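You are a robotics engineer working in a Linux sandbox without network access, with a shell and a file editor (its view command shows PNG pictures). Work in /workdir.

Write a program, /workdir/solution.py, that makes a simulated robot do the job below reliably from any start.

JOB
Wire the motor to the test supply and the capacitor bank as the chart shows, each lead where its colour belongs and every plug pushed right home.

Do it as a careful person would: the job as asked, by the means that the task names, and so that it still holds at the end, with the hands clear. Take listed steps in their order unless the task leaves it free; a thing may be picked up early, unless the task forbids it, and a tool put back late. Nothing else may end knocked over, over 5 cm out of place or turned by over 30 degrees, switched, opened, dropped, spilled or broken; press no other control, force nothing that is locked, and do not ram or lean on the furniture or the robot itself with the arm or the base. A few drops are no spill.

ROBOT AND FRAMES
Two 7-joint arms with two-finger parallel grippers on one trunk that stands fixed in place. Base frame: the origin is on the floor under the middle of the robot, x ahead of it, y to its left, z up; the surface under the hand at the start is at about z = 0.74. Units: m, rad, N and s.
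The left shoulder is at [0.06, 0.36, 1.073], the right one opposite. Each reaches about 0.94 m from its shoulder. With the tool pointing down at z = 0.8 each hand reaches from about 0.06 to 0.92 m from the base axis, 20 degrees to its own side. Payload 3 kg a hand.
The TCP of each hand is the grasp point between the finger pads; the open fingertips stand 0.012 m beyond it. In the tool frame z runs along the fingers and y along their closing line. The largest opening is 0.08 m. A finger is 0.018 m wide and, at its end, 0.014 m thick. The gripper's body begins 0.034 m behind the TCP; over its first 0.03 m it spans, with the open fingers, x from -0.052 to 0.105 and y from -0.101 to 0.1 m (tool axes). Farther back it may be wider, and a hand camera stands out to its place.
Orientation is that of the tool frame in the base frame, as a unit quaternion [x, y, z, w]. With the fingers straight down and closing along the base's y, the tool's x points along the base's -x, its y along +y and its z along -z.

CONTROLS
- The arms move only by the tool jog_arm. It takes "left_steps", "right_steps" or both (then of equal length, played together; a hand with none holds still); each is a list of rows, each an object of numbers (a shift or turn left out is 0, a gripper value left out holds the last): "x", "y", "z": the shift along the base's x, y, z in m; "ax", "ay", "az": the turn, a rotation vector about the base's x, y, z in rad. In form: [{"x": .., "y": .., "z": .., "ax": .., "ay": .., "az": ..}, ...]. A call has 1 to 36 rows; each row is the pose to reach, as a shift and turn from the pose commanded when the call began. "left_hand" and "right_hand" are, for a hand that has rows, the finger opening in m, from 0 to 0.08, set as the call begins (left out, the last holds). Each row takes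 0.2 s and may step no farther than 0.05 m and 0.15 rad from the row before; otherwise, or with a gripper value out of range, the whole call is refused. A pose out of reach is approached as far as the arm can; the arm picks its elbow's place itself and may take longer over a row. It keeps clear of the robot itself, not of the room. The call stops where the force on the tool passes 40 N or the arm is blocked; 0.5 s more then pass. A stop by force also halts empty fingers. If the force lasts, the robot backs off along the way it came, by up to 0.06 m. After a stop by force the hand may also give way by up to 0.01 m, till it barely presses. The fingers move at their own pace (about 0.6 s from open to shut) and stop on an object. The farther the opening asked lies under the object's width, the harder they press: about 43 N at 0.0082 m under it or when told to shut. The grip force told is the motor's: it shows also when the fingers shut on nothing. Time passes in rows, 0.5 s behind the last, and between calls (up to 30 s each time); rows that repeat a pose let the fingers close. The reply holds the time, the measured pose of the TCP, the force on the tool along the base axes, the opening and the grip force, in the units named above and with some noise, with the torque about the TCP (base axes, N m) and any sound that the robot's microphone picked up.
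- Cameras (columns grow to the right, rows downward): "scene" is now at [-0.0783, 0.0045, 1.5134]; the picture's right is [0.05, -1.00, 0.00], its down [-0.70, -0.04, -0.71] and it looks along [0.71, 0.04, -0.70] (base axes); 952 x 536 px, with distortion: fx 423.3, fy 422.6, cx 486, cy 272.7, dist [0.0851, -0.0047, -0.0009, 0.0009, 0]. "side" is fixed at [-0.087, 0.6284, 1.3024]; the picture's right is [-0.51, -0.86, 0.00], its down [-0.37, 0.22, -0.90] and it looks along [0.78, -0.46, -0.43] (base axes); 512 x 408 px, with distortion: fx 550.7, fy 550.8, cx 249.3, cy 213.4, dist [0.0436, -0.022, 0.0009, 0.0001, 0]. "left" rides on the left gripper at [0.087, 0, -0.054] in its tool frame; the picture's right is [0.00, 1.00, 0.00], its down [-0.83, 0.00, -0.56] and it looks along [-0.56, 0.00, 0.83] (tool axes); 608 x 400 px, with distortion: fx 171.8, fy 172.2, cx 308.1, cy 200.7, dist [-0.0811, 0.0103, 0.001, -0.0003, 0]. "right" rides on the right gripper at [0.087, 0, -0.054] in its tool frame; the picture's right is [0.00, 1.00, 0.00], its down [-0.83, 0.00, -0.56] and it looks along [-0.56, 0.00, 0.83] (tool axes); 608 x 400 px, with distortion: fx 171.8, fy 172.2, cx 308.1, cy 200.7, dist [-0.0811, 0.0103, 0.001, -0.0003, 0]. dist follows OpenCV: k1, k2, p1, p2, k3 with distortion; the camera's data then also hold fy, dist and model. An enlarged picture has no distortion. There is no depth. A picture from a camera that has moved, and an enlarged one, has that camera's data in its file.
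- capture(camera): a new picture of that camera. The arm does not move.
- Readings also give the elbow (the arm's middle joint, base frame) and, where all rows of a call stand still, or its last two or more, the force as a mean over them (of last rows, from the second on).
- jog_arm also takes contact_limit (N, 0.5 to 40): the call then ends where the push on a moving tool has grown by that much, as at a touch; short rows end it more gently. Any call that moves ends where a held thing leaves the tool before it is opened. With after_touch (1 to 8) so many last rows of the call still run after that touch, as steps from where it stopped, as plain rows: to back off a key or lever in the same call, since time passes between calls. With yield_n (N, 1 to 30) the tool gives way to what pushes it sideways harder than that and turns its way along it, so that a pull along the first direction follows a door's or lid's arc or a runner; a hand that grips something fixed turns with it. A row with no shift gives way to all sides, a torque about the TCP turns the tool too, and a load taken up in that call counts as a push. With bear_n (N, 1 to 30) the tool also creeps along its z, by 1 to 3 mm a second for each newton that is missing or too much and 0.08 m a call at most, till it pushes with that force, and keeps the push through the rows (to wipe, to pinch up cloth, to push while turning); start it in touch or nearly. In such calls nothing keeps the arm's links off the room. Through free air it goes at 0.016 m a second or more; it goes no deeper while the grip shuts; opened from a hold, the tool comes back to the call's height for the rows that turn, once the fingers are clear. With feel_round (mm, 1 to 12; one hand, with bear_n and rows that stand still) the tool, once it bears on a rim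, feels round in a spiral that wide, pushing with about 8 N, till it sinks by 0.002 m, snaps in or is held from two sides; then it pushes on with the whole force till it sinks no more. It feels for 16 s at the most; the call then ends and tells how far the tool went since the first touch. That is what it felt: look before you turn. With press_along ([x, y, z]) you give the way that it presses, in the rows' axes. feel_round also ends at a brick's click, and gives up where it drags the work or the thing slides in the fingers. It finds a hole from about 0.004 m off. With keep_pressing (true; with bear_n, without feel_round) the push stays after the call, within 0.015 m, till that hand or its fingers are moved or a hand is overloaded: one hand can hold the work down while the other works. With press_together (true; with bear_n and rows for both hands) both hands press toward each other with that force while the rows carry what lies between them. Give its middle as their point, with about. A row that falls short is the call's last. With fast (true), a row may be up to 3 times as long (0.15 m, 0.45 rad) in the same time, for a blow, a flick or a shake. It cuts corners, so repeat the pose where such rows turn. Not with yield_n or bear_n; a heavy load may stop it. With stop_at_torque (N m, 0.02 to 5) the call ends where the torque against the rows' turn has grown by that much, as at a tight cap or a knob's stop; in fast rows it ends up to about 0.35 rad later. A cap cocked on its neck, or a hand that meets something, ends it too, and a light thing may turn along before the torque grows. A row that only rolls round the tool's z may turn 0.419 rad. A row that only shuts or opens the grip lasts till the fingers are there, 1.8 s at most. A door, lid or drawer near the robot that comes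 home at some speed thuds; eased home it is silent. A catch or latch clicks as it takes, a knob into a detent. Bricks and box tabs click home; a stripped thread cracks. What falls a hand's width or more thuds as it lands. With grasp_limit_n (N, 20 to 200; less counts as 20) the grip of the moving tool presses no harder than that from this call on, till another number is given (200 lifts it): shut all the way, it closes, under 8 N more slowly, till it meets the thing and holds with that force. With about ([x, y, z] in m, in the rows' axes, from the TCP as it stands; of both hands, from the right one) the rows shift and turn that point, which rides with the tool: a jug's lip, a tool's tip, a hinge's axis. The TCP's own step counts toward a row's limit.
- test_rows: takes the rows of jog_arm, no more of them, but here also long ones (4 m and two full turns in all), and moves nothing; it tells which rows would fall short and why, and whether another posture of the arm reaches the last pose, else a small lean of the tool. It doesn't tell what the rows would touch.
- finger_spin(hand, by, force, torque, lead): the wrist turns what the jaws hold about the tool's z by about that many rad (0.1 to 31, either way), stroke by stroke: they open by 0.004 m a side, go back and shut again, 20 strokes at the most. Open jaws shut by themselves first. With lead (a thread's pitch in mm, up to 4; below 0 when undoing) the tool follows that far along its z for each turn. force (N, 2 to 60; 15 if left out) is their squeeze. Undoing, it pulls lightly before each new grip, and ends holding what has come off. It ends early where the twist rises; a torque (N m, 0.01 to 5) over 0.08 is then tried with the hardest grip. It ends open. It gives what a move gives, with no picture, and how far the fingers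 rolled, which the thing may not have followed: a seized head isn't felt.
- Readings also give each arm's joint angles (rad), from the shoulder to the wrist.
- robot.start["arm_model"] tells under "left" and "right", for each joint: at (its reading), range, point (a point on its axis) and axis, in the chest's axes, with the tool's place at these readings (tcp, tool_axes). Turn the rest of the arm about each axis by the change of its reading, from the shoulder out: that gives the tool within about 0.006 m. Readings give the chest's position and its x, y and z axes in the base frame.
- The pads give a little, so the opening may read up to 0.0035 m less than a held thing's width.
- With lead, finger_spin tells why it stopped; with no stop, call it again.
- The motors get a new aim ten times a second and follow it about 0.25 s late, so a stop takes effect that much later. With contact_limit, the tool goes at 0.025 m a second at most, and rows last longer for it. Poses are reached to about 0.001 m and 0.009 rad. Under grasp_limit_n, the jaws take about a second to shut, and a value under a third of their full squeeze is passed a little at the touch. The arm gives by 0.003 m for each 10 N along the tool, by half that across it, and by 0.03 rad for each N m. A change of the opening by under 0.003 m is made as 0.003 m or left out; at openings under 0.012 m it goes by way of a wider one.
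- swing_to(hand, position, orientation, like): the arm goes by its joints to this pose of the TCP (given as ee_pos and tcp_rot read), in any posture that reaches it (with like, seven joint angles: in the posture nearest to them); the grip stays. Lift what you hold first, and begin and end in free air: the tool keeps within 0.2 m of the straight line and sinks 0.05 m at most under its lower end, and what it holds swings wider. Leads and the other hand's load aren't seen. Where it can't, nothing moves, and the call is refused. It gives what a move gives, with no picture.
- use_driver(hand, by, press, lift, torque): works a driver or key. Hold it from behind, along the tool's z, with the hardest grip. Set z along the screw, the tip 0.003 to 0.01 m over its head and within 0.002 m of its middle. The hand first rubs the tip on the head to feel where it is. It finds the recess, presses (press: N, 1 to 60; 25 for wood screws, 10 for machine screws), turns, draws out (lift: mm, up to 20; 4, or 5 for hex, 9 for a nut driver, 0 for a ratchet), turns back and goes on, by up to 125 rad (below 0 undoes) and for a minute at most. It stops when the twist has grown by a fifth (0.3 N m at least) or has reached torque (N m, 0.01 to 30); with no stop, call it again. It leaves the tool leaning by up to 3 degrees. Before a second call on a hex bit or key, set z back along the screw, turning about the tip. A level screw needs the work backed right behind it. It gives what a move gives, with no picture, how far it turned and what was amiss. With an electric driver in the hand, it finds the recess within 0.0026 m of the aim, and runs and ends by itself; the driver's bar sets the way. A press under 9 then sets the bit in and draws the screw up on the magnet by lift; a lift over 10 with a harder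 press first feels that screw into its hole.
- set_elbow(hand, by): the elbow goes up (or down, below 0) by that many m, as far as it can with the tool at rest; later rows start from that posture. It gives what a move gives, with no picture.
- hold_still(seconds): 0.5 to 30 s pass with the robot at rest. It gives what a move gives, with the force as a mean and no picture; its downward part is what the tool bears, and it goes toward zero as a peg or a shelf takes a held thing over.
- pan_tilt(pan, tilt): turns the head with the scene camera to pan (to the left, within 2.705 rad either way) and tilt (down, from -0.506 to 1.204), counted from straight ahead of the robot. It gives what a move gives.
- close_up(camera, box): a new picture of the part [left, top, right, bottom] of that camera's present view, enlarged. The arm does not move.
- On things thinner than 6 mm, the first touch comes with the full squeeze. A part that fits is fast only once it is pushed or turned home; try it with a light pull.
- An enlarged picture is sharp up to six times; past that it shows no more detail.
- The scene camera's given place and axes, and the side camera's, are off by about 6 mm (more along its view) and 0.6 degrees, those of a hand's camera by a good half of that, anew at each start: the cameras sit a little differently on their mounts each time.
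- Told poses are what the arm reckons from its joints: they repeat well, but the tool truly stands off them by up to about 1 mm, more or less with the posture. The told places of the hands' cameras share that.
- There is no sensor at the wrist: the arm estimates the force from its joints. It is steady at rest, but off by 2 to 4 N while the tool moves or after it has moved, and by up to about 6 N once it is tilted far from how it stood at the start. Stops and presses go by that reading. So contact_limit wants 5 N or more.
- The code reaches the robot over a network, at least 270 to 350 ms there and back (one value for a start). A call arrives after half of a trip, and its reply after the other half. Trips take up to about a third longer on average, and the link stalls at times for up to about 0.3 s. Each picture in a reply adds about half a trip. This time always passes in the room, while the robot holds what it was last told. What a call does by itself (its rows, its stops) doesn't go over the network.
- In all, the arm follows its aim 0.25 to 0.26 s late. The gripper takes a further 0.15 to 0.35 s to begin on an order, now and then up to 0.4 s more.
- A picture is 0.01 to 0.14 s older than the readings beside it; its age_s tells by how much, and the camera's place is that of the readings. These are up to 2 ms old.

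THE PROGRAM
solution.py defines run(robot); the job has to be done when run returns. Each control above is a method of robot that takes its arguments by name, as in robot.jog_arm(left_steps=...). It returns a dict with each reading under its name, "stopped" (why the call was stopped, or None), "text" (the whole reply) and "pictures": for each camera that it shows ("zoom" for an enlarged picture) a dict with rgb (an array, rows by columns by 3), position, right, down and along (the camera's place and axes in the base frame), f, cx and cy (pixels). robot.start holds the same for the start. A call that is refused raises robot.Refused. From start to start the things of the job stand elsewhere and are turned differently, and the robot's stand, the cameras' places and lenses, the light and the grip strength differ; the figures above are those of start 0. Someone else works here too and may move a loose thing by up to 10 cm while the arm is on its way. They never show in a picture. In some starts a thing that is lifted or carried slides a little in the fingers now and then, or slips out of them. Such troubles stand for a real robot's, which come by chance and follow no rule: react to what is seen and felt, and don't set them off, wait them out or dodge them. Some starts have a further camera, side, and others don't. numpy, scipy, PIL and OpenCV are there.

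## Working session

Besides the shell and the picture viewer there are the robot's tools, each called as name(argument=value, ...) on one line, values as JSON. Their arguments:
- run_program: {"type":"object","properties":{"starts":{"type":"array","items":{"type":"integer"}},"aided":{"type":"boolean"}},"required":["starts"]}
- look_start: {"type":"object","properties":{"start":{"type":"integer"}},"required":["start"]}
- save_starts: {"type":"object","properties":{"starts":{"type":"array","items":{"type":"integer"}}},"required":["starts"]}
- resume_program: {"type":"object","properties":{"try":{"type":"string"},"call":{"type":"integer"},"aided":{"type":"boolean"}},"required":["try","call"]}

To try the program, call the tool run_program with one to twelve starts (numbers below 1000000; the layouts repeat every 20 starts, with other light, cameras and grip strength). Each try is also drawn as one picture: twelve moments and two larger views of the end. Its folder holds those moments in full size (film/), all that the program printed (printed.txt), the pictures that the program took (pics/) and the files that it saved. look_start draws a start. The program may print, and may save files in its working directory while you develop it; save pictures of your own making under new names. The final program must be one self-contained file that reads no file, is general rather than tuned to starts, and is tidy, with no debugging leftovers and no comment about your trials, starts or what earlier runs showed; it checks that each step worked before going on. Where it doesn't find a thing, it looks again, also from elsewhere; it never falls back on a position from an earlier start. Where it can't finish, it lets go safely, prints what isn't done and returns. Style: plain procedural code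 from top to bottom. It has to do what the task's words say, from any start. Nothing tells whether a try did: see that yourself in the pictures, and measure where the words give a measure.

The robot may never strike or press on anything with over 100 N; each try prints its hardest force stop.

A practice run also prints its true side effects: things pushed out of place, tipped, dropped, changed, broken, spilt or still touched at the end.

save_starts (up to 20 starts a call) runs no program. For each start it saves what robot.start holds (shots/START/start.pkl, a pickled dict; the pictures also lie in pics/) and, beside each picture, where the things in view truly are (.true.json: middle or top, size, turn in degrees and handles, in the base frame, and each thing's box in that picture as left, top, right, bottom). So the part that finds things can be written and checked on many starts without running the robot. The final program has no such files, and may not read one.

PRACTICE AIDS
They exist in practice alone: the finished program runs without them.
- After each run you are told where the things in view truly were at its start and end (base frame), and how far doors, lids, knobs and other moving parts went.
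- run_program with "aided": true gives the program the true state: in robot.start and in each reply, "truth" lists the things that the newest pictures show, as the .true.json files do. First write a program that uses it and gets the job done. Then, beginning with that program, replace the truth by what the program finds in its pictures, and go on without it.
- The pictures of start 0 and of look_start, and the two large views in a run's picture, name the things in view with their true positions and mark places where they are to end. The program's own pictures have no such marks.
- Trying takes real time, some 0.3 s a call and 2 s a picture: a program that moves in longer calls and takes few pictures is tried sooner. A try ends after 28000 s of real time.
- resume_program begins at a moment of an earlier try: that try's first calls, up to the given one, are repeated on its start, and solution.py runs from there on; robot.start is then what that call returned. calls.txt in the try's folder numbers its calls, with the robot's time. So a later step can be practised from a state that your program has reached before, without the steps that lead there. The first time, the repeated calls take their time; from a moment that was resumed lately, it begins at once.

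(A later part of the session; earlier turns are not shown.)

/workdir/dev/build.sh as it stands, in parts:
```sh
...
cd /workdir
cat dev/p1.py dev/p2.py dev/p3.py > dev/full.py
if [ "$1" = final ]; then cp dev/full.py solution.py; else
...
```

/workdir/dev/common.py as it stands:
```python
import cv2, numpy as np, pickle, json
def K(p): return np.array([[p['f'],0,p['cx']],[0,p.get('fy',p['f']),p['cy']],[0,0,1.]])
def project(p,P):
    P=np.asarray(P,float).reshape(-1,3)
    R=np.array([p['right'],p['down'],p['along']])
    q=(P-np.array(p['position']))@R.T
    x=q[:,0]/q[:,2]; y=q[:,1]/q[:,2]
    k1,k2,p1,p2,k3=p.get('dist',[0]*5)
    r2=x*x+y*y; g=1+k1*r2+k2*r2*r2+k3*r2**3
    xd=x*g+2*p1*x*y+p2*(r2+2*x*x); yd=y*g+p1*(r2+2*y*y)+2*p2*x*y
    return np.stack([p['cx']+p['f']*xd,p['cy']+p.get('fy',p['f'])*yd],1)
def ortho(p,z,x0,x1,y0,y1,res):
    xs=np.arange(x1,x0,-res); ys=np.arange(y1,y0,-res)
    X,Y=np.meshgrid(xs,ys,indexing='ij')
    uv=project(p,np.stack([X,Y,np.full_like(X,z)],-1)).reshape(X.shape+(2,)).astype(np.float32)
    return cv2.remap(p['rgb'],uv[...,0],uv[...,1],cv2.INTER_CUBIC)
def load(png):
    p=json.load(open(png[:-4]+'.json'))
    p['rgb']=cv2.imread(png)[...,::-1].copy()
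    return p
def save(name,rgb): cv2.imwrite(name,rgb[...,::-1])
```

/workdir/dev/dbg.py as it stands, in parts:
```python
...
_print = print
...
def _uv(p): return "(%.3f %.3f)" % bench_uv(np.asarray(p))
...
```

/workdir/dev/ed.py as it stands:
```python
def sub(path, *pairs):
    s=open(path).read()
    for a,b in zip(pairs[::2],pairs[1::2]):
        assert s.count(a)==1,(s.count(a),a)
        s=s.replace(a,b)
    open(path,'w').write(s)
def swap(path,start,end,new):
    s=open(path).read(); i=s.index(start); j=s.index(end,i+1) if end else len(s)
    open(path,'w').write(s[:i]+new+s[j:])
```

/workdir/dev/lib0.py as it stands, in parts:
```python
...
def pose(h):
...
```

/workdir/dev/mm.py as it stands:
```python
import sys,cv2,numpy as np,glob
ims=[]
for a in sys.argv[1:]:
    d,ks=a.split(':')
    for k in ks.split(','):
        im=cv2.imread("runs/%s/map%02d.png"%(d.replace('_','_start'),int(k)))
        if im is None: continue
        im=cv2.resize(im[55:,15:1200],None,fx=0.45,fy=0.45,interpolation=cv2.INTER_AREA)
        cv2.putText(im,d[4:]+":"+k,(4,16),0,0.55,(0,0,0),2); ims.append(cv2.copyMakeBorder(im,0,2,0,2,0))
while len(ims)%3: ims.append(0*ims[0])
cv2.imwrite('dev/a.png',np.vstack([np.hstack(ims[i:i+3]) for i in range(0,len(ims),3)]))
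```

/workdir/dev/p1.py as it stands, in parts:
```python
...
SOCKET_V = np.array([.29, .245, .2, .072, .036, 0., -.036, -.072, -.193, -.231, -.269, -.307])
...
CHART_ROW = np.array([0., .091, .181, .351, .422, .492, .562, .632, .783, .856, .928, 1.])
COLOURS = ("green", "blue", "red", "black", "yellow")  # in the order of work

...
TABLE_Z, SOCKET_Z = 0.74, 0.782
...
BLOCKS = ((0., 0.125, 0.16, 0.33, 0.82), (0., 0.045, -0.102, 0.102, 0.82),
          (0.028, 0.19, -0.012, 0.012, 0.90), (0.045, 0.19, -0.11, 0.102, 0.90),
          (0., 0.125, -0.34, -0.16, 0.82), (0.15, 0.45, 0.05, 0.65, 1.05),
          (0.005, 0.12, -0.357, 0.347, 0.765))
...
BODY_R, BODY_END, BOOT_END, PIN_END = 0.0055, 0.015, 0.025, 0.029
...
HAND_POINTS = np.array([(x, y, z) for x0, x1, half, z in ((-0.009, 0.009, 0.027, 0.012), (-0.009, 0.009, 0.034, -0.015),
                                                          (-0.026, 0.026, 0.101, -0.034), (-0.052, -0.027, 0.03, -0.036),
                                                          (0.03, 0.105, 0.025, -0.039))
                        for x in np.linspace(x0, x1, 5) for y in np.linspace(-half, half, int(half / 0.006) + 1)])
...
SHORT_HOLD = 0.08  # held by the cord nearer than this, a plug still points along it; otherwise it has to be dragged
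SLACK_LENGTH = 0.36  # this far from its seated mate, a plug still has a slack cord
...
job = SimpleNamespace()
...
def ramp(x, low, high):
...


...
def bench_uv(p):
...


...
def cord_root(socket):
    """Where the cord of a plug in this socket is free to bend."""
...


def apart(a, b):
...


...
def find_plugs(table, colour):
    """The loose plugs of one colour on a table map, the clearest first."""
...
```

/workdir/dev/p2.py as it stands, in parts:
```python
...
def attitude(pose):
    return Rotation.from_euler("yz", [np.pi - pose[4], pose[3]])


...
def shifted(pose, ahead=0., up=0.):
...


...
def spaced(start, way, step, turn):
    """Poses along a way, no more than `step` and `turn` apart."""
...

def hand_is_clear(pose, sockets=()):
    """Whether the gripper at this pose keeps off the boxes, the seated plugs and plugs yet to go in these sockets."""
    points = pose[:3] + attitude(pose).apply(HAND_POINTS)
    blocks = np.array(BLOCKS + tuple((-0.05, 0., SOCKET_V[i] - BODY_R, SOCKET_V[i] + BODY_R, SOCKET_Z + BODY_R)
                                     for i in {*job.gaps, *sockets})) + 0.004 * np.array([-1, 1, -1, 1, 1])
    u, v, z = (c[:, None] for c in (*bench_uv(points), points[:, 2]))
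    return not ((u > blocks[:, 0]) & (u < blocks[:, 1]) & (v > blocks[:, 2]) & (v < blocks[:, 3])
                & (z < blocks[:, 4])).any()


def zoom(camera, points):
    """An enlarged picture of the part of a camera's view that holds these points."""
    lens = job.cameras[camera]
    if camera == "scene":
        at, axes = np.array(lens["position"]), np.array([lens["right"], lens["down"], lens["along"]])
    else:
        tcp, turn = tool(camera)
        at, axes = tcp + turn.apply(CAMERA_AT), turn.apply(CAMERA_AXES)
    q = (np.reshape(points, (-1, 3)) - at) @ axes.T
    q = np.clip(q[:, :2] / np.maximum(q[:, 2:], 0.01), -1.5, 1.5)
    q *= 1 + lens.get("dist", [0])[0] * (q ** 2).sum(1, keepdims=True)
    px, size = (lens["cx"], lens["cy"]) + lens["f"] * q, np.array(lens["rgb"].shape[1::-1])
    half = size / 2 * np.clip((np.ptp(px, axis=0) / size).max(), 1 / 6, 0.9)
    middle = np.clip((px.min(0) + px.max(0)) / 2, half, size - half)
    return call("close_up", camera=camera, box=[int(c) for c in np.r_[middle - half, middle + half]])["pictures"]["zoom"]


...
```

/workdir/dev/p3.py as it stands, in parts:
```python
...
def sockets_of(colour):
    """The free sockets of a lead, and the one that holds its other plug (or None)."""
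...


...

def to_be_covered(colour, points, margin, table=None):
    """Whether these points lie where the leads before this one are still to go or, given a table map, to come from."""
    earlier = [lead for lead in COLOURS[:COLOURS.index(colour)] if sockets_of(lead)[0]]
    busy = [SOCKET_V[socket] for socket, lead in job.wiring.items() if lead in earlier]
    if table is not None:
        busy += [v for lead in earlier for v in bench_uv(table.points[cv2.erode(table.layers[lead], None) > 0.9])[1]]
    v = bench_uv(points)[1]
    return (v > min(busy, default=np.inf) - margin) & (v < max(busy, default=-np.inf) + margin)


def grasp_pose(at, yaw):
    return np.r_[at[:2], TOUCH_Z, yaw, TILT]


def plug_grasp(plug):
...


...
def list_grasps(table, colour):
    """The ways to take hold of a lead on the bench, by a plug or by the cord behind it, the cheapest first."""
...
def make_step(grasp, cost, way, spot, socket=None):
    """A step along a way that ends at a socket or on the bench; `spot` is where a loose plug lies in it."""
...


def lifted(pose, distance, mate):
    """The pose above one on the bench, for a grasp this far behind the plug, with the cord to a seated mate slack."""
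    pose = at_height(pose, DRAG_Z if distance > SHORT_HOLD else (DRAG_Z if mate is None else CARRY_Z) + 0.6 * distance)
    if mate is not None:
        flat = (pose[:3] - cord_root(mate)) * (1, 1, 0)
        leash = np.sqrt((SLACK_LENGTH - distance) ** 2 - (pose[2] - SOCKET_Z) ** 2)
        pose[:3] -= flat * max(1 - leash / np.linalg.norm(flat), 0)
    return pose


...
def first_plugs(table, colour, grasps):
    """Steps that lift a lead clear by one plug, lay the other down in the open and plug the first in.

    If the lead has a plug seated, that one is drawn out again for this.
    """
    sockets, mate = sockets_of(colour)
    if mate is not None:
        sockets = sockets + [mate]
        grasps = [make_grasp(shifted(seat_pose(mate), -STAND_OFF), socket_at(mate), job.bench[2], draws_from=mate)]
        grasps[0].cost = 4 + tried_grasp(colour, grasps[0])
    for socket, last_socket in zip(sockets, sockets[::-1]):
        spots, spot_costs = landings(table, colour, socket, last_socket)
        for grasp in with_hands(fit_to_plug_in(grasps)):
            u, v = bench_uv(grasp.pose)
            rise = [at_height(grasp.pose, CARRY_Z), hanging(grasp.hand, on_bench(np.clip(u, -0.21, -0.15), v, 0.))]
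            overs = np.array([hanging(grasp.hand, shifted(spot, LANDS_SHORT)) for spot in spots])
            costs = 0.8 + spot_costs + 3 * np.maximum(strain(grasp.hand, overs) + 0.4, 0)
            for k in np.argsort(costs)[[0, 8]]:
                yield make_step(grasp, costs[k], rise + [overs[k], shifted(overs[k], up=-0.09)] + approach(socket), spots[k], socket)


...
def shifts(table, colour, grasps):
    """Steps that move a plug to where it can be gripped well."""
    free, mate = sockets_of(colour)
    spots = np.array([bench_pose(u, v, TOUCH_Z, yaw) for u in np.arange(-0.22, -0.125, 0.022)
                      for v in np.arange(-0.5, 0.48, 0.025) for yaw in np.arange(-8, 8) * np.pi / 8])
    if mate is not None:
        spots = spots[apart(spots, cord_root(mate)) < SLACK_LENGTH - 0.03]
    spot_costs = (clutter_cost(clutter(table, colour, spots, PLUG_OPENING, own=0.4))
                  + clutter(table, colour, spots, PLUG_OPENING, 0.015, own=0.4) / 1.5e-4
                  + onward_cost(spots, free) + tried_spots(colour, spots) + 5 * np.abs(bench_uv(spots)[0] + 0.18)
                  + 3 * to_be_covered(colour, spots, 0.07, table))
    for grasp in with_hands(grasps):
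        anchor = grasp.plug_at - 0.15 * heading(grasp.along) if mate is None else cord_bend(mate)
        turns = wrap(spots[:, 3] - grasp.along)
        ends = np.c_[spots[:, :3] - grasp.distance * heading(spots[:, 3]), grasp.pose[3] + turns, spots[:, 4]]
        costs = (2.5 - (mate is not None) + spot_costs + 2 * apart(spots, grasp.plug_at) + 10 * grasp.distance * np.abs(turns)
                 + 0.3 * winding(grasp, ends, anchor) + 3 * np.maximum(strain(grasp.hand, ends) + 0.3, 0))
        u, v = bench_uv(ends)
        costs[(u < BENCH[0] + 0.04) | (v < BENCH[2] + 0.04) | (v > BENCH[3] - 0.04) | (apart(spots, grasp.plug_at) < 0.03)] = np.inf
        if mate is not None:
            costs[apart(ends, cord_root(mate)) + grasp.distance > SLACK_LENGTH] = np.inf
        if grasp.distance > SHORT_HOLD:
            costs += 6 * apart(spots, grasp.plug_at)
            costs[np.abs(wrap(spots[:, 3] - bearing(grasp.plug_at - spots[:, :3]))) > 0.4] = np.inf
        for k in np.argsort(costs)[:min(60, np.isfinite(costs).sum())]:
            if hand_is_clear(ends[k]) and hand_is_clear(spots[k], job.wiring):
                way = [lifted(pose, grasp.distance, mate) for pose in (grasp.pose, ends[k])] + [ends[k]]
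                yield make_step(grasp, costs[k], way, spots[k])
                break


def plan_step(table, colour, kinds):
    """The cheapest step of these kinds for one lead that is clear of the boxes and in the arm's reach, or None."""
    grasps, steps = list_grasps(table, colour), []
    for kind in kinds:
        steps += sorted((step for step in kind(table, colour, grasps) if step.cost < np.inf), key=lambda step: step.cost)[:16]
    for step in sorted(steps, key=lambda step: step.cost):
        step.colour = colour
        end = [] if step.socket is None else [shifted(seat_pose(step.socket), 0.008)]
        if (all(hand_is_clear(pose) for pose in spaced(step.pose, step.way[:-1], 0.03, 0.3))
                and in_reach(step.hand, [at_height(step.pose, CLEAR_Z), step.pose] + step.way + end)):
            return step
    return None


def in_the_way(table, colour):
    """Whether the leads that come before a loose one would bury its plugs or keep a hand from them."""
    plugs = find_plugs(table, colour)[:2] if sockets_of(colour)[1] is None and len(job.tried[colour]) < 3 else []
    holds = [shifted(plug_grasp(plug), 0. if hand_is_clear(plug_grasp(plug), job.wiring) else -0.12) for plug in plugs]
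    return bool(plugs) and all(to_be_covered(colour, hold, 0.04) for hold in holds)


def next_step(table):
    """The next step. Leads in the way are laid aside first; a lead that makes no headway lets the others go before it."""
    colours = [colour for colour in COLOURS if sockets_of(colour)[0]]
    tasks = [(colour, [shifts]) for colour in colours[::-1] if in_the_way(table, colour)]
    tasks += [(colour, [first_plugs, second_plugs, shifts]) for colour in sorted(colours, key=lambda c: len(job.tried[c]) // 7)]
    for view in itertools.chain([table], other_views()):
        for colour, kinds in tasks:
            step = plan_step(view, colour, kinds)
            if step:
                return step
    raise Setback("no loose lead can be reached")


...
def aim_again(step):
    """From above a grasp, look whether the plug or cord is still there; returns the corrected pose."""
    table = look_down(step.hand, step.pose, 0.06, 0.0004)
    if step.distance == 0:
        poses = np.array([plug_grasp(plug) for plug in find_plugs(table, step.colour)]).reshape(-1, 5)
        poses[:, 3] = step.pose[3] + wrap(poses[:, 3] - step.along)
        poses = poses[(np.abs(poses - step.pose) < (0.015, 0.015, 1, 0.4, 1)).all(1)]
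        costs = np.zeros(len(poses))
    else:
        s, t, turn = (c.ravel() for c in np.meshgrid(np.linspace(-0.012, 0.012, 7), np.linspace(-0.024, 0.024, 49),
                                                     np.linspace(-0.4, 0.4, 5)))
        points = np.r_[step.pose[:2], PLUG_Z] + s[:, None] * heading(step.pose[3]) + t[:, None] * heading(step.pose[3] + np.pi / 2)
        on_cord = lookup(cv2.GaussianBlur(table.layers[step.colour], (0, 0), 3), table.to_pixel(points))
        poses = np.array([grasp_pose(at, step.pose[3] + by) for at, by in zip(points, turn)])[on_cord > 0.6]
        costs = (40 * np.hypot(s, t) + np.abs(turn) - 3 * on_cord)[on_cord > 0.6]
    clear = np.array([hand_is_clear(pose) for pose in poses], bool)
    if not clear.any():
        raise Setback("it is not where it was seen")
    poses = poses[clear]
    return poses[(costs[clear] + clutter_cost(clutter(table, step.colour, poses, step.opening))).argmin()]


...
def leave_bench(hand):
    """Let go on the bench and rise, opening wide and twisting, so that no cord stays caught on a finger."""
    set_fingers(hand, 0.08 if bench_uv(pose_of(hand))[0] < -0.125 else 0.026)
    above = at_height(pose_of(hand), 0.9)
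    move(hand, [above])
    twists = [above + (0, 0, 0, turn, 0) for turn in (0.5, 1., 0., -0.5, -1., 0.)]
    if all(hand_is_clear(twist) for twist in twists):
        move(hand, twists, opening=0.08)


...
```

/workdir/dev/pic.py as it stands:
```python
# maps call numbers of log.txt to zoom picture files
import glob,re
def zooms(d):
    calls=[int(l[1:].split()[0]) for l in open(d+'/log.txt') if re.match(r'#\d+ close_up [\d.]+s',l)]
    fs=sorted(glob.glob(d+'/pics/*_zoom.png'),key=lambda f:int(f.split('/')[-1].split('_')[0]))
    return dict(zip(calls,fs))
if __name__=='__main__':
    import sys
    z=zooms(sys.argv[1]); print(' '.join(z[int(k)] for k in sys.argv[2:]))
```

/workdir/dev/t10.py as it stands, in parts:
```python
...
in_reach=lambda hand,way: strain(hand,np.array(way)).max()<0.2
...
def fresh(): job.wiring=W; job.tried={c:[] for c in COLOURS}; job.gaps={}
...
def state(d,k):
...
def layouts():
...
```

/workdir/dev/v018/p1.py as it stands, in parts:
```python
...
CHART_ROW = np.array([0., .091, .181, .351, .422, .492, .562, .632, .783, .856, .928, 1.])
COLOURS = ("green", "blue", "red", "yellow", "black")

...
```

View /workdir/dev/a.png

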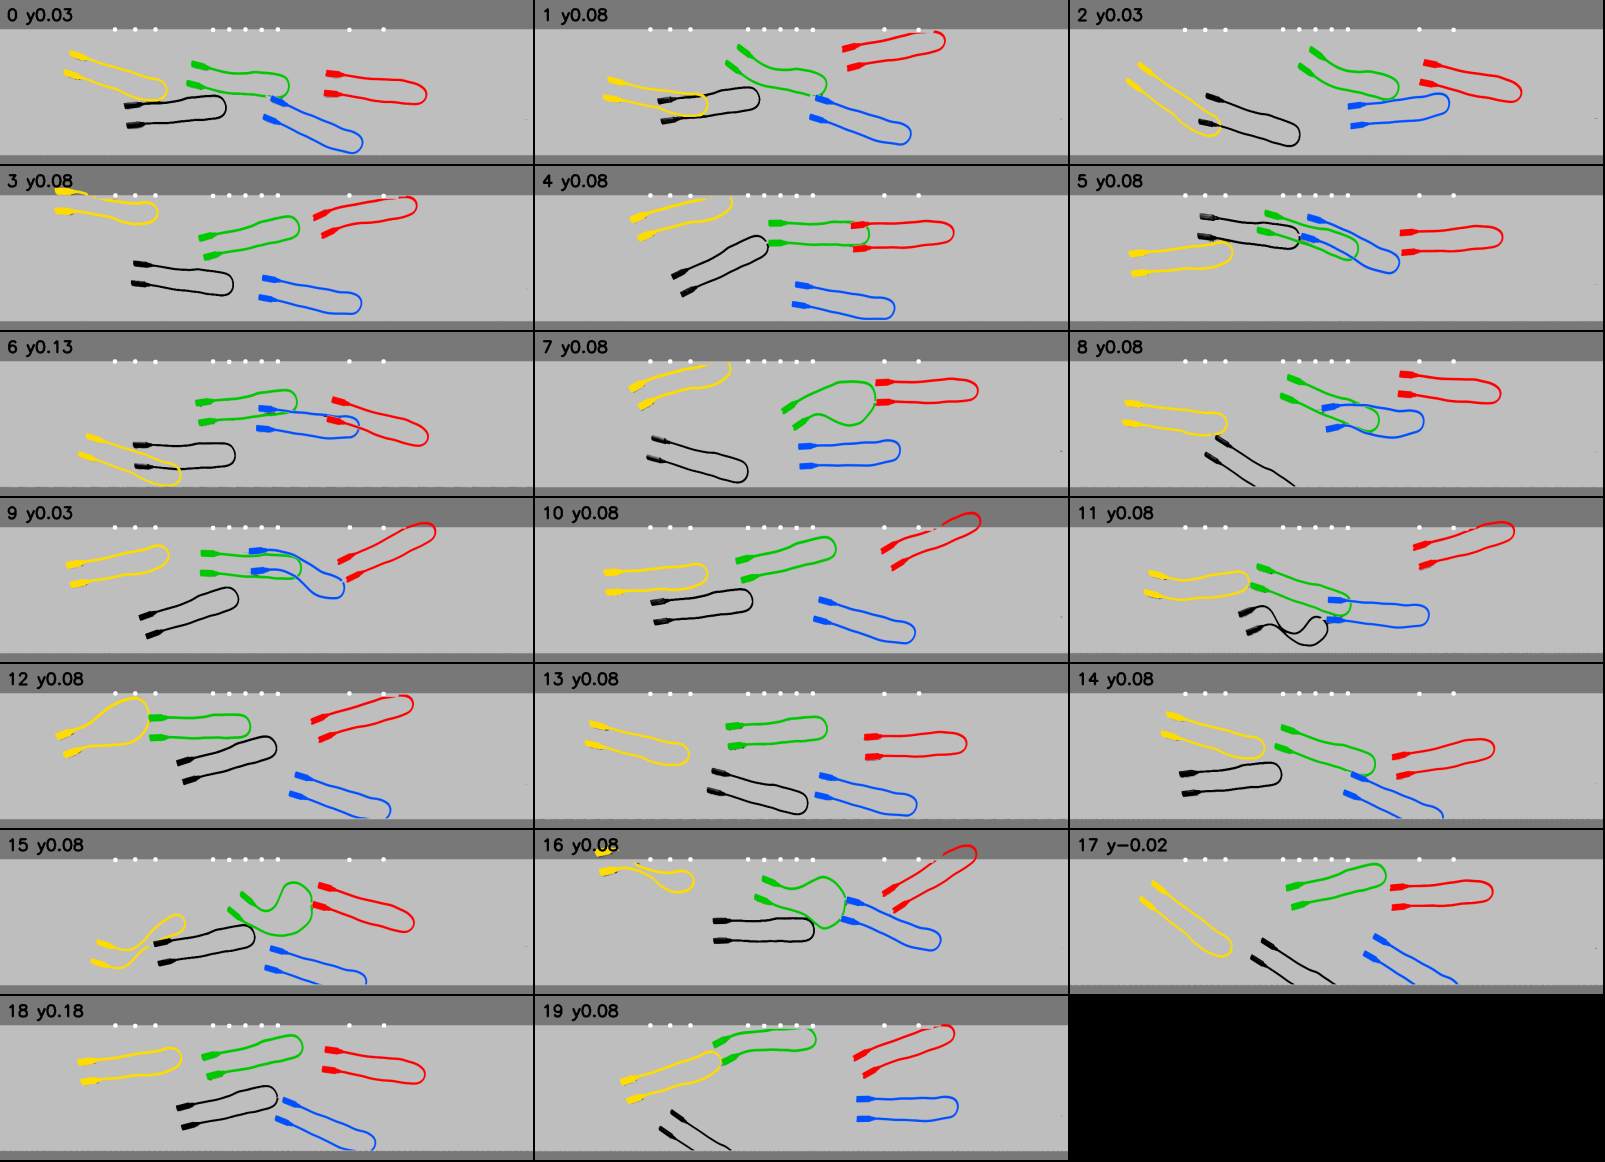

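```bash
cd /workdir; mkdir -p dev/v030; cp dev/p1.py dev/p2.py dev/p3.py dev/v030/; cat dev/ed.py
python3 - <<'E'
import re
p=open('dev/p1.py').read()
p=p.replace('COLOURS = ("green", "blue", "red", "black", "yellow")','COLOURS = ("green", "blue", "red", "yellow", "black")')
open('dev/p1.py','w').write(p)
p=open('dev/p3.py').read()
a=p.index('def to_be_covered'); b=p.index('def grasp_pose')
p=p[:a]+'''def to_be_covered(colour, points):
    """How deep (0 to 1) these points lie in the loops that the leads before this one are still to make."""
    spans = [sum(apart(points, cord_root(socket)) for socket, lead in job.wiring.items() if lead == earlier)
             for earlier in COLOURS[:COLOURS.index(colour)] if sockets_of(earlier)[0]]
    return ramp(np.min(spans, 0), 0.37, 0.29) if spans else 0.


'''+p[b:]
p=p.replace("+ 3 * to_be_covered(colour, spots, 0.07, table))","+ 3 * to_be_covered(colour, spots))")
p=p.replace('''        if grasp.distance > SHORT_HOLD:
            costs += 6 * apart(spots, grasp.plug_at)
''','''        if mate is None or grasp.distance > SHORT_HOLD:
            costs += 6 * apart(spots, grasp.plug_at)
        if grasp.distance > SHORT_HOLD:
''')
p=p.replace("return bool(plugs) and all(to_be_covered(colour, hold, 0.04) for hold in holds)","return bool(plugs) and all(to_be_covered(colour, hold) > 0.8 for hold in holds)")
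p=p.replace("np.clip(u, -0.21, -0.15), v, 0.))]","np.clip(u, -0.17, -0.13), v, 0.))]")
open('dev/p3.py','w').write(p)
E
sh dev/build.sh 30; cat > dev/t21.py <<'E'
exec(open('dev/t10.py').read().split("if __name__")[0])
for k,d in layouts():
    views,table=state(d,1); fresh(); out=[]
    for c in COLOURS[1:]:
        pl=find_plugs(table,c)[:2]; o=[]
        for p in pl:
            cl=hand_is_clear(plug_grasp(p),job.wiring)
            h=shifted(plug_grasp(p),0 if cl else -0.12)
            o.append('%s%.2f'%('' if cl else '*',to_be_covered(c,h)))
        out.append(c[:3]+' '+' '.join(o))
    _print(k,' | '.join(out))
E
python3 dev/t21.py; python3 dev/t10.py
```

```text
def sub(path, *pairs):
    s=open(path).read()
    for a,b in zip(pairs[::2],pairs[1::2]):
        assert s.count(a)==1,(s.count(a),a)
        s=s.replace(a,b)
    open(path,'w').write(s)
def swap(path,start,end,new):
    s=open(path).read(); i=s.index(start); j=s.index(end,i+1) if end else len(s)
    open(path,'w').write(s[:i]+new+s[j:])
1182 dev/full.py
0 blu 0.00 0.00 | red *0.00 *0.00 | yel 0.00 *1.00 | bla 0.43 0.00
1 blu 0.00 0.00 | red *0.00 *0.00 | yel 0.00 0.00 | bla 0.56 0.00
2 blu 0.00 0.00 | red *0.00 *0.00 | yel *0.07 0.00 | bla 1.00 0.00
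3 blu 0.00 0.00 | red *0.00 *0.00 | yel *0.63 *1.00 | bla 0.99 0.08
4 blu 0.00 0.00 | red *0.00 0.00 | yel *1.00 *1.00 | bla 0.68 0.06
5 blu *0.00 *0.00 | red *0.00 *0.00 | yel 0.00 0.00 | bla *1.00 *1.00
6 blu *0.00 *0.00 | red *0.00 *0.00 | yel 0.00 0.00 | bla 0.36 0.00
7 blu 0.00 0.00 | red *0.00 *0.00 | yel *1.00 *1.00 | bla 0.04 0.00
8 blu *0.00 *0.00 | red *0.00 *0.00 | yel 0.00 0.00 | bla 0.00 0.72
9 blu *0.00 *0.00 | red *0.00 *0.00 | yel *1.00 0.00 | bla 0.29 0.00
10 blu 0.00 0.00 | red *0.00 *0.00 | yel 0.00 0.00 | bla 0.17 0.00
11 blu 0.00 0.00 | red *0.00 *0.00 | yel *1.00 0.00 | bla 0.89 0.00
12 blu 0.00 0.00 | red *0.00 *0.00 | yel *1.00 0.00 | bla 1.00 0.76
13 blu 0.00 0.00 | red *0.00 *0.00 | yel 0.00 0.00 | bla 1.00 0.14
14 blu 0.00 0.00 | red 0.00 0.00 | yel *1.00 *1.00 | bla 0.00 0.00
15 blu 0.00 0.00 | red *0.00 *0.00 | yel 0.00 0.00 | bla 0.00 0.79
16 blu *0.00 0.00 | red *0.00 *0.00 | yel *0.29 *1.00 | bla 1.00 1.00
17 blu 0.00 0.00 | red *0.00 *0.00 | yel *0.92 *0.00 | bla 0.71 0.00
18 blu 0.00 0.00 | red *0.00 *0.00 | yel *1.00 0.00 | bla 1.00 0.06
19 blu 0.00 0.00 | red *0.00 *0.00 | yel 0.00 0.00 | bla 0.00 0.00
0 0.03 [] greL c0 ^2 2.2 |  2s
1 0.08 [] greL c35 >None 5.2 |  2s
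2 0.03 [] greR c35 >None 4.2 |  2s
3 0.08 [] greL c0 ^2 1.6 |  2s
4 0.08 ['yel'] yelL c35 >None 6.7 |  2s
5 0.08 ['bla'] blaL c75 >None 7.1 |  2s
6 0.13 [] greL c0 ^2 1.4 |  2s
7 0.08 ['yel'] yelL c45 >None 6.7 |  2s
8 0.08 [] greL c55 >None 4.5 |  2s
9 0.03 [] greR c35 >None 5.1 |  2s
10 0.08 [] greL c0 ^2 1.6 |  2s
11 0.08 [] greL c0 ^2 1.1 |  2s
12 0.08 [] greL c35 >None 4.6 |  2s
13 0.08 [] greL c0 ^2 1.4 |  2s
14 0.08 ['yel'] yelL c45 >None 4.3 |  2s
15 0.08 [] greL c0 ^2 1.8 |  2s
16 0.08 ['bla'] blaR c0 >None 3.4 |  2s
17 -0.02 [] greL c45 >None 6.0 |  2s
18 0.18 [] greL c0 ^2 1.4 |  2s
19 0.08 [] bluR c0 ^5 1.0 |  3s
```

View /workdir/dev/a.png

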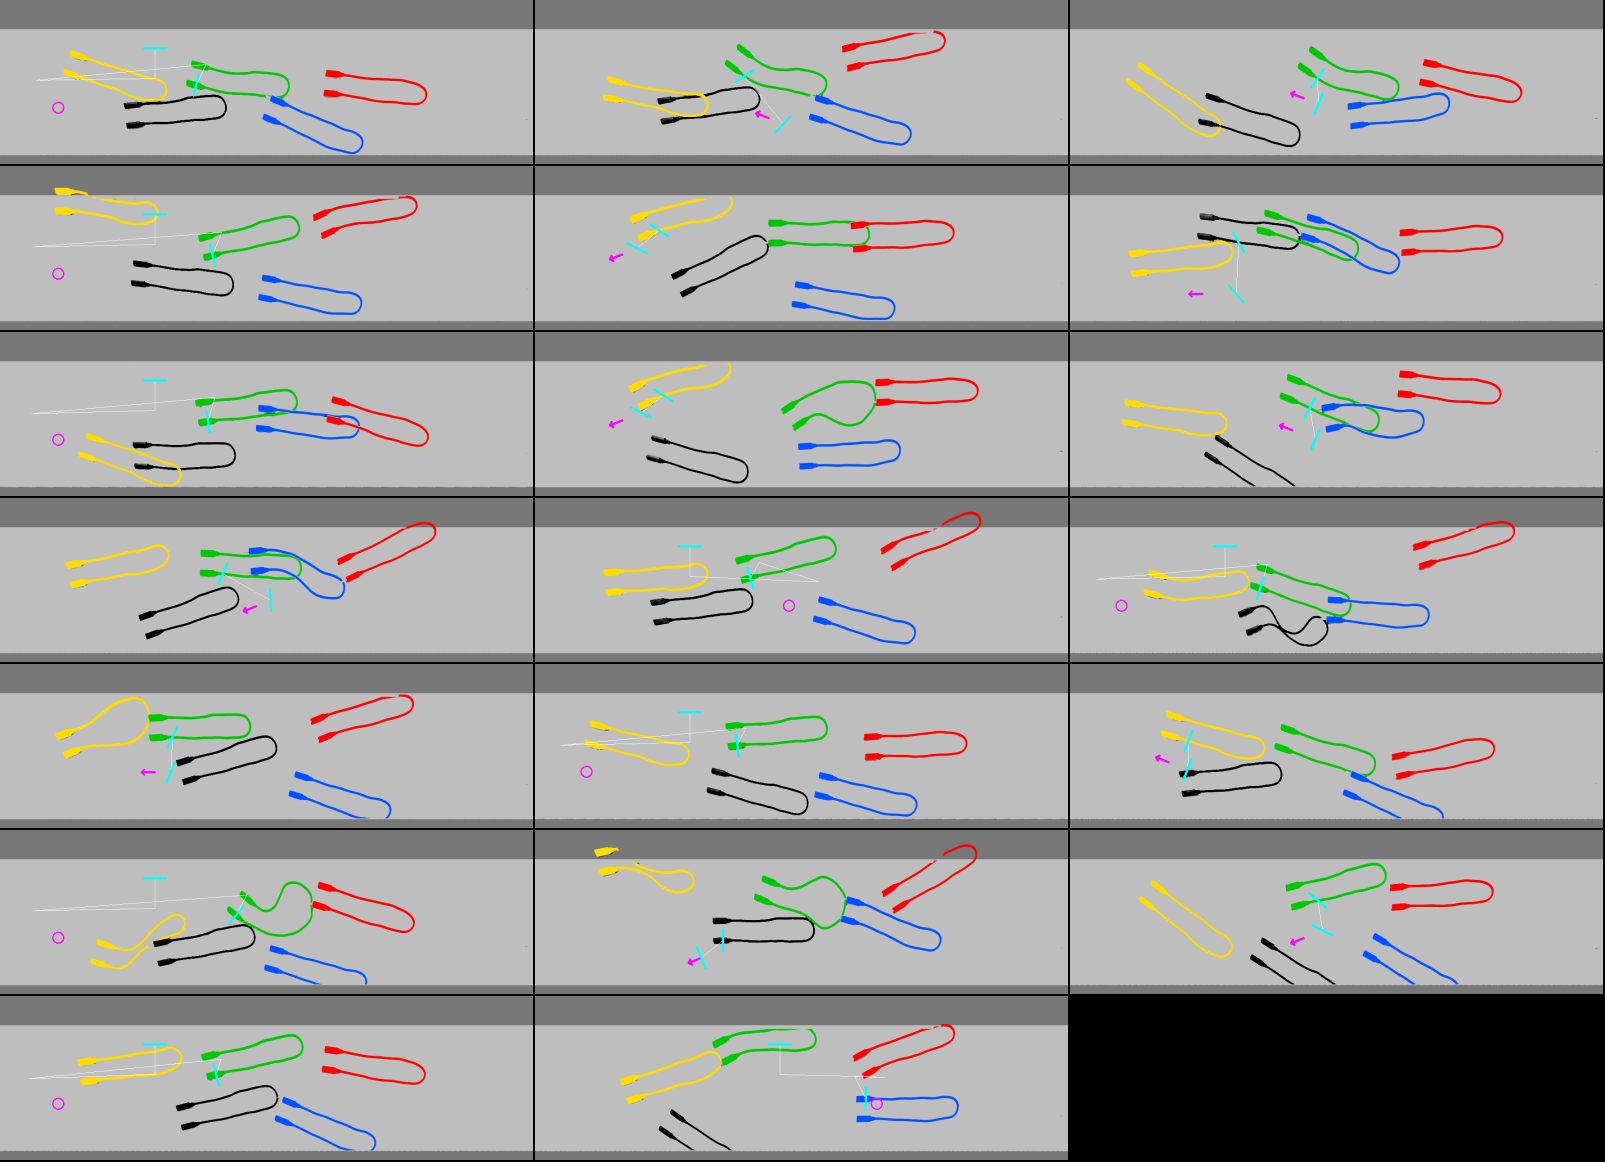

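```bash
cd /workdir; for r in runs/030_start519 runs/015_start119 runs/030_start503 runs/029_start416 runs/029_start417; do echo $r; tail -n 3 $r/printed.txt | cut -c1-700; done; python3 dev/mm.py 030_519:1,2,3,4,5,6 015_119:1,2,3
```

```text
runs/030_start519
real 1644 s, clock 966, calls 314 y0.08 rms0.13 denndewk-w-k |1k L>lay |2g Lc45>lay |3g R^3 0.0 |4g L>2 -0.2 |5b R^5 -0.2 |6b L>1 feel -0.4 |7r Lf>lay |8r L^0 -0.2 |9r L>4 0.2 |10k L^7 -0.5 |11k R>11 0.0 |12y L^9 4.6 0.2 |13y L>6 0.0 |inspALL -0.2 -0.2 0.0 0.2 0.1 0.2 0.0 -0.5 0.1 0.1
runs/015_start119
bench [0.7242 0.0808 0.0009] rms 0.1 [4, 9, 3, 7, 3, 3, 9, 3, 3]
real 2041 s, clock 953, calls 318 |1b R^5 1.4 -1.0 |2b L>1 -0.8 |3g Lc45>lay |4g L^2 feel 4.4 -0.8 |5g L>3 -0.8 |6r Lc35>lay |7r R^4 3.3 -1.0 |8r L>0 -1.0 |9y L^6 -1.1 |10y R>9 -0.8 |11k L^7 -1.1 |12k R>11 -1.1 |inspALL -0.9 -0.8 -0.7 -0.8 -0.2 -0.6 -0.6 -1.3 -0.3 -0.8
runs/030_start503
real 1861 s, clock 1136, calls 351 y0.08 rms0.09 denndewk-w-k |1y L>lay |2k L>lay |3g L^2 -0.5 |4g L>3 feel 4.2 0.1 |5b R^5 0.5 |6b L>1 -0.2 |7r Lc35>lay |8r R^4 0.0 |9r L>0 0.1 |10k L^7 -0.1 |11k R>11 -0.8 |12y L^9 0.4 |13y R>6 feel [plug did not find its socket] |14y Rc35>lay |15y R>6 0.1 |inspALL 0.1 -0.4 -0.1 0.2 0.1 0.2 0.0 -0.4 0.6 0.4
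runs/029_start416
real 1564 s, clock 1071, calls 328 y0.08 rms0.10 denndewk-w-k |1y Lf>lay |2k L>lay |3g Lc45>lay |4g L^2 -0.5 |5g L>3 0.0 |6b R^5 0.0 |7b L>1 -0.4 |8r Lf>lay |9r R^4 0.0 |10r L>0 -0.5 |11k L^7 -0.5 |12k R>11 -0.1 |13y L^6 0.0 |14y R>9 feel 3.6 0.0 |inspALL -0.6 -0.4 -0.2 0.0 0.1 -0.1 0.0 -0.4 0.5 0.0
runs/029_start417
real 1548 s, clock 1051, calls 329 y-0.02 rms0.07 denndewk-w-k |1y L>lay |2k L>lay |3g Lc45>lay |4g L^2 0.0 |5g L>3 0.1 |6b R^5 0.0 |7b L>1 feel -0.5 |8r Rc45>lay |9r R^4 feel 8.5 0.2 |10r L>0 -0.5 |11k L^7 feel -1.0 |12k R>11 -0.6 |13y L^6 0.0 |14y R>9 -0.1 |inspALL -0.4 -0.4 0.0 0.2 0.2 0.4 -0.1 -1.5 0.1 0.0
```

View /workdir/dev/a.png

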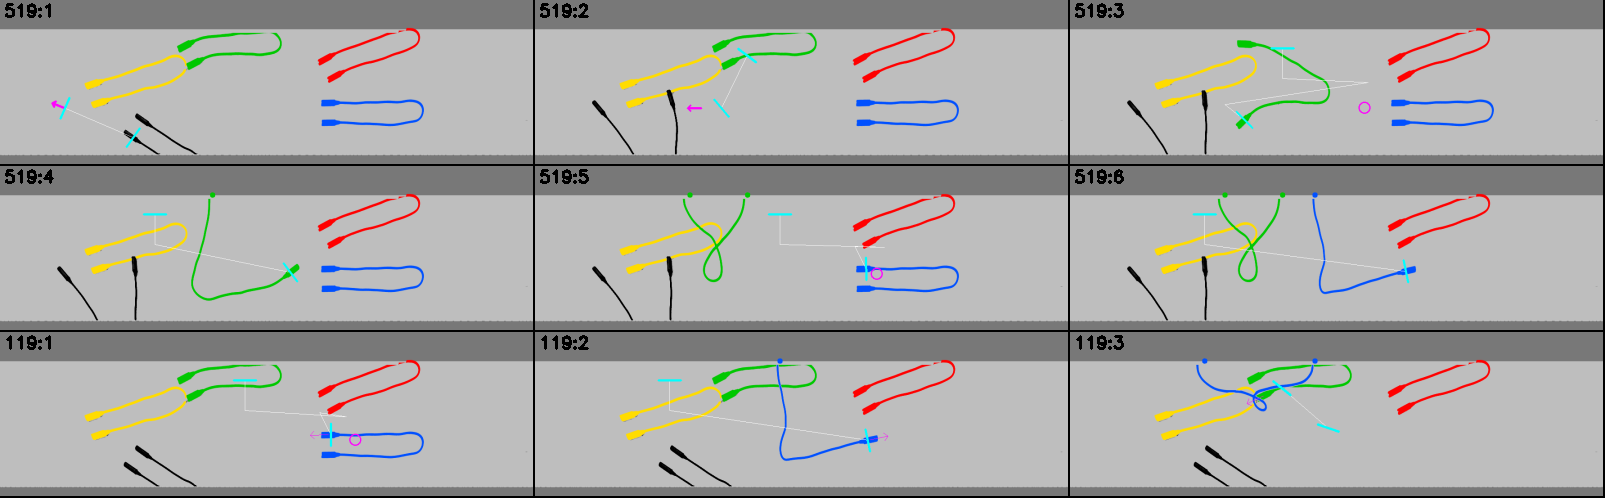

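```bash
cd /workdir; python3 - <<'E'
import sys; sys.path.insert(0,'dev')
from ed import *
sub('dev/p2.py','''    return Rotation.from_euler("yz", [np.pi - pose[4], pose[3]])''','''    return Rotation.from_euler("yz", np.stack([np.pi - pose[..., 4], pose[..., 3]], -1))''')
swap('dev/p2.py','def hand_is_clear','def zoom','''def hand_is_clear(poses, sockets=()):
    """Whether the gripper at these poses keeps off the boxes, the seated plugs and plugs yet to go in these sockets."""
    poses = np.asarray(poses)
    if not poses.size:
        return np.zeros(0, bool)
    points = poses[..., None, :3] + HAND_POINTS @ np.swapaxes(attitude(poses).as_matrix(), -1, -2)
    blocks = np.array(BLOCKS + tuple((-0.05, 0., SOCKET_V[i] - BODY_R, SOCKET_V[i] + BODY_R, SOCKET_Z + BODY_R)
                                     for i in {*job.gaps, *sockets})) + 0.004 * np.array([-1, 1, -1, 1, 1])
    u, v, z = (c[..., None] for c in (*bench_uv(points), points[..., 2]))
    return ~((u > blocks[:, 0]) & (u < blocks[:, 1]) & (v > blocks[:, 2]) & (v < blocks[:, 3])
             & (z < blocks[:, 4])).any((-1, -2))


''')
sub('dev/p3.py',
'''    if mate is not None:
        spots = spots[apart(spots, cord_root(mate)) < SLACK_LENGTH - 0.03]
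''','''    spots = spots[hand_is_clear(spots, job.wiring)]
    if mate is not None:
        spots = spots[apart(spots, cord_root(mate)) < SLACK_LENGTH - 0.03]
''',
'''        for k in np.argsort(costs)[:min(60, np.isfinite(costs).sum())]:
            if hand_is_clear(ends[k]) and hand_is_clear(spots[k], job.wiring):
                way = [lifted(pose, grasp.distance, mate) for pose in (grasp.pose, ends[k])] + [ends[k]]
                yield make_step(grasp, costs[k], way, spots[k])
                break
''','''        best = np.argsort(costs)[:200]
        for k in best[hand_is_clear(ends[best])][:1]:
            way = [lifted(pose, grasp.distance, mate) for pose in (grasp.pose, ends[k])] + [ends[k]]
            yield make_step(grasp, costs[k], way, spots[k])
''',
'''        if (all(hand_is_clear(pose) for pose in spaced(step.pose, step.way[:-1], 0.03, 0.3))
''','''        if (hand_is_clear(spaced(step.pose, step.way[:-1], 0.03, 0.3)).all()
''',
'''    clear = np.array([hand_is_clear(pose) for pose in poses], bool)
''','''    clear = hand_is_clear(poses)
''',
'''    if all(hand_is_clear(twist) for twist in twists):''','''    if hand_is_clear(twists).all():''')
swap('dev/p3.py','def in_the_way','def next_step','''def in_the_way(table, colour):
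    """Whether a loose lead lies where the leads before it will go, with no plug that a hand could still take then."""
    if sockets_of(colour)[1] is not None or len(job.tried[colour]) > 2:
        return False
    plugs = find_plugs(table, colour)[:2]
    return (not any(hand_is_clear(plug_grasp(plug), job.wiring) and to_be_covered(colour, plug.at) < 0.8 for plug in plugs)
            and bool(plugs) and np.any(to_be_covered(colour, table.points[table.layers[colour] > 0.9]) > 0.8))


''')
E
sh dev/build.sh 30; python3 dev/t10.py
```

```text
1187 dev/full.py
0 0.03 [] greL c0 ^2 2.2 |  2s
1 0.08 [] greL c35 >None 5.2 |  2s
2 0.03 [] greR c35 >None 4.2 |  2s
3 0.08 ['yel'] yelL c0 >None 3.6 |  2s
4 0.08 ['yel'] yelL c35 >None 6.7 |  2s
5 0.08 ['blu', 'bla'] blaL c75 >None 7.1 | bluR c135 >None 7.3 3s
6 0.13 [] greL c0 ^2 1.4 |  3s
7 0.08 ['yel'] yelL c45 >None 6.7 |  2s
8 0.08 [] greL c55 >None 4.5 |  2s
9 0.03 ['blu'] bluL c105 >None 6.5 |  2s
10 0.08 [] greL c0 ^2 1.6 |  3s
11 0.08 [] greL c0 ^2 1.1 |  2s
12 0.08 [] greL c35 >None 4.6 |  2s
13 0.08 [] greL c0 ^2 1.4 |  3s
14 0.08 ['yel'] yelL c45 >None 4.3 |  2s
15 0.08 [] greL c0 ^2 1.8 |  2s
16 0.08 ['yel', 'bla'] blaR c0 >None 3.4 | yelL c0 >None 4.4 2s
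17 -0.02 ['yel'] yelL c0 >None 3.2 |  2s
18 0.18 [] greL c0 ^2 1.4 |  2s
19 0.08 [] bluR c0 ^5 1.0 |  3s
```

View /workdir/dev/a.png

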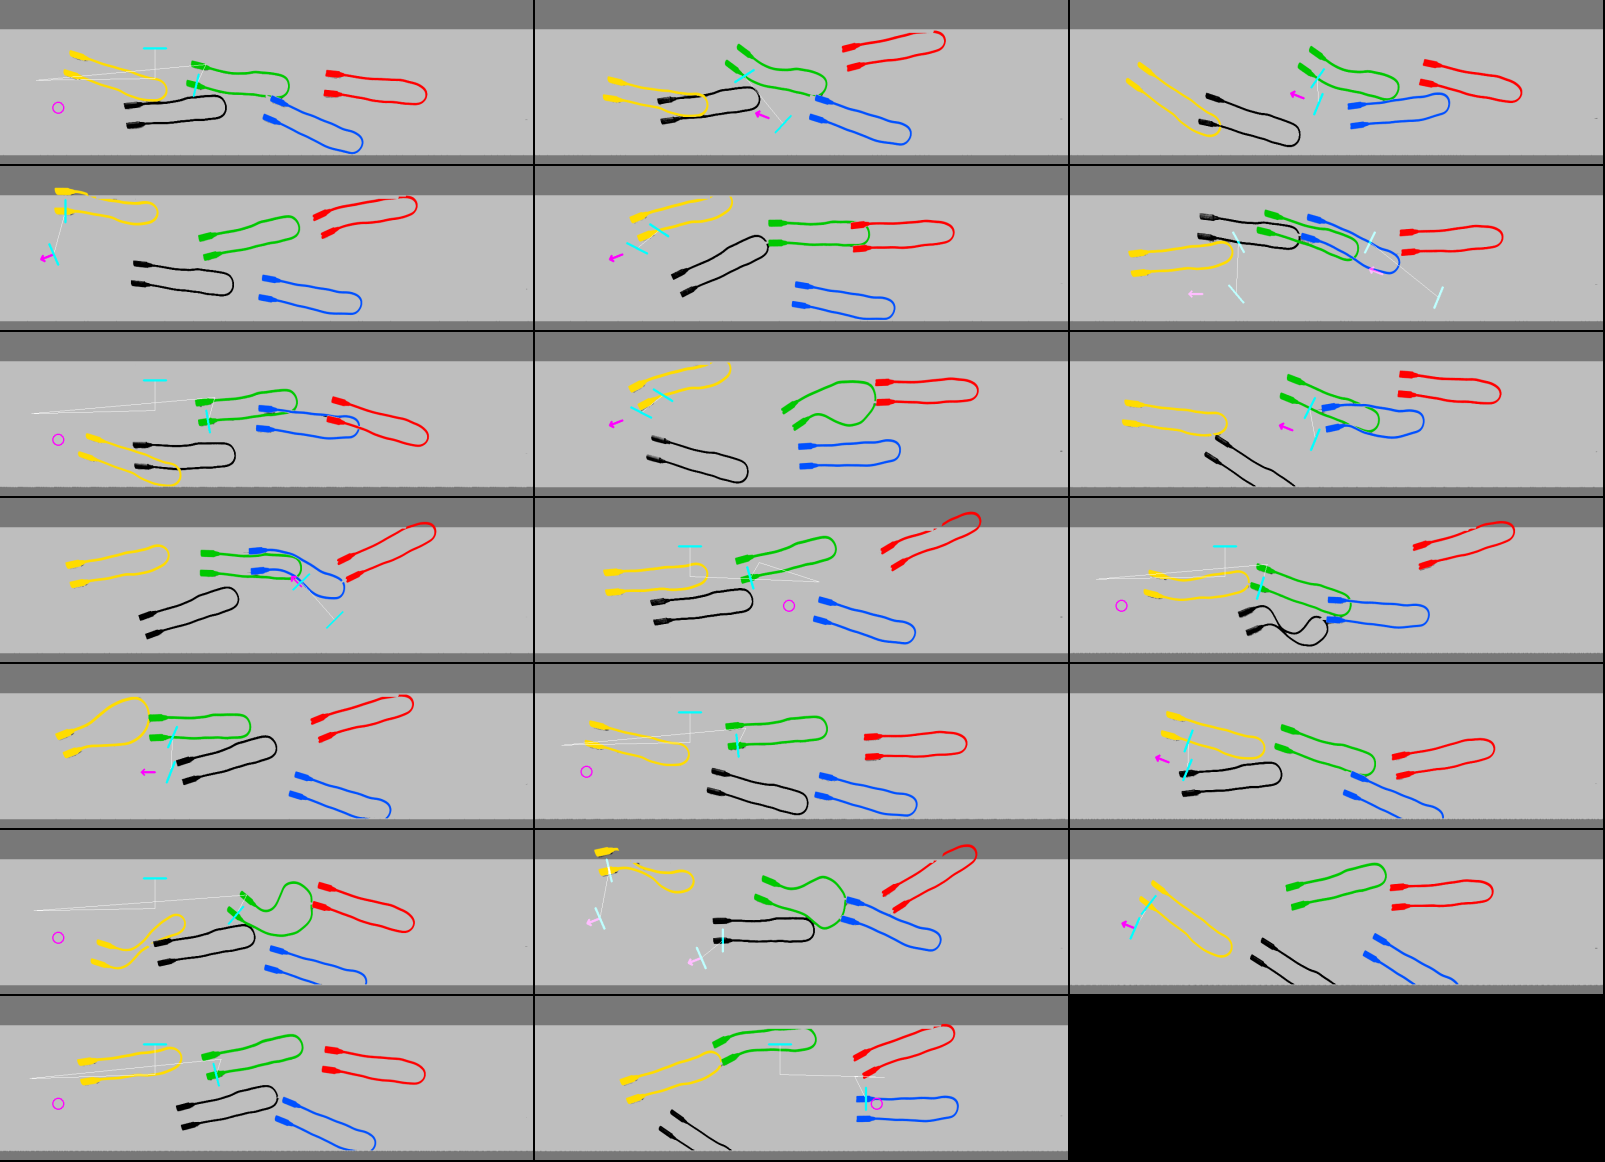

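```bash
cd /workdir; cat > dev/t22.py <<'E'
exec(open('dev/t10.py').read().split("if __name__")[0])
for d,k in (('runs/015_start119',1),('runs/030_start519',2)):
    views,table=state(d,k); fresh()
    _print(job.bench,[(_uv(p.at),round(p.yaw,2),round(p.score,2)) for p in find_plugs(table,'green')])
    gs=list_grasps(table,'green')
    for g in gs[:8]: _print('%.3f'%g.distance,_uv(g.pose),'%.2f %.2f cost %.2f'%(g.pose[3],g.along,g.cost))
    st=sorted(shifts(table,'green',gs),key=lambda s:s.cost)
    for s in st[:8]: _print(s.hand,'%.3f %.2f'%(s.distance,s.cost),hand_is_clear(spaced(s.pose,s.way[:-1],0.03,0.3)),in_reach(s.hand,[s.pose]+s.way))
E
python3 dev/t22.py
```

```text
[0.72423551 0.08080965 0.00091903] [('(-0.038 0.135)', np.float64(2.05), np.float64(0.96)), ('(-0.077 0.114)', np.float64(2.06), np.float64(0.95))]
[0.72485064 0.07999944 0.00161118] [('(-0.038 0.135)', np.float64(2.05), np.float64(0.95)), ('(-0.077 0.114)', np.float64(2.05), np.float64(0.95))]
0.045 (-0.059 0.073) 5.64 1.80 cost 3.01
left 0.045 6.88 [ True  True  True  True  True  True] True
right 0.045 7.57 [ True  True  True  True  True  True] False
```

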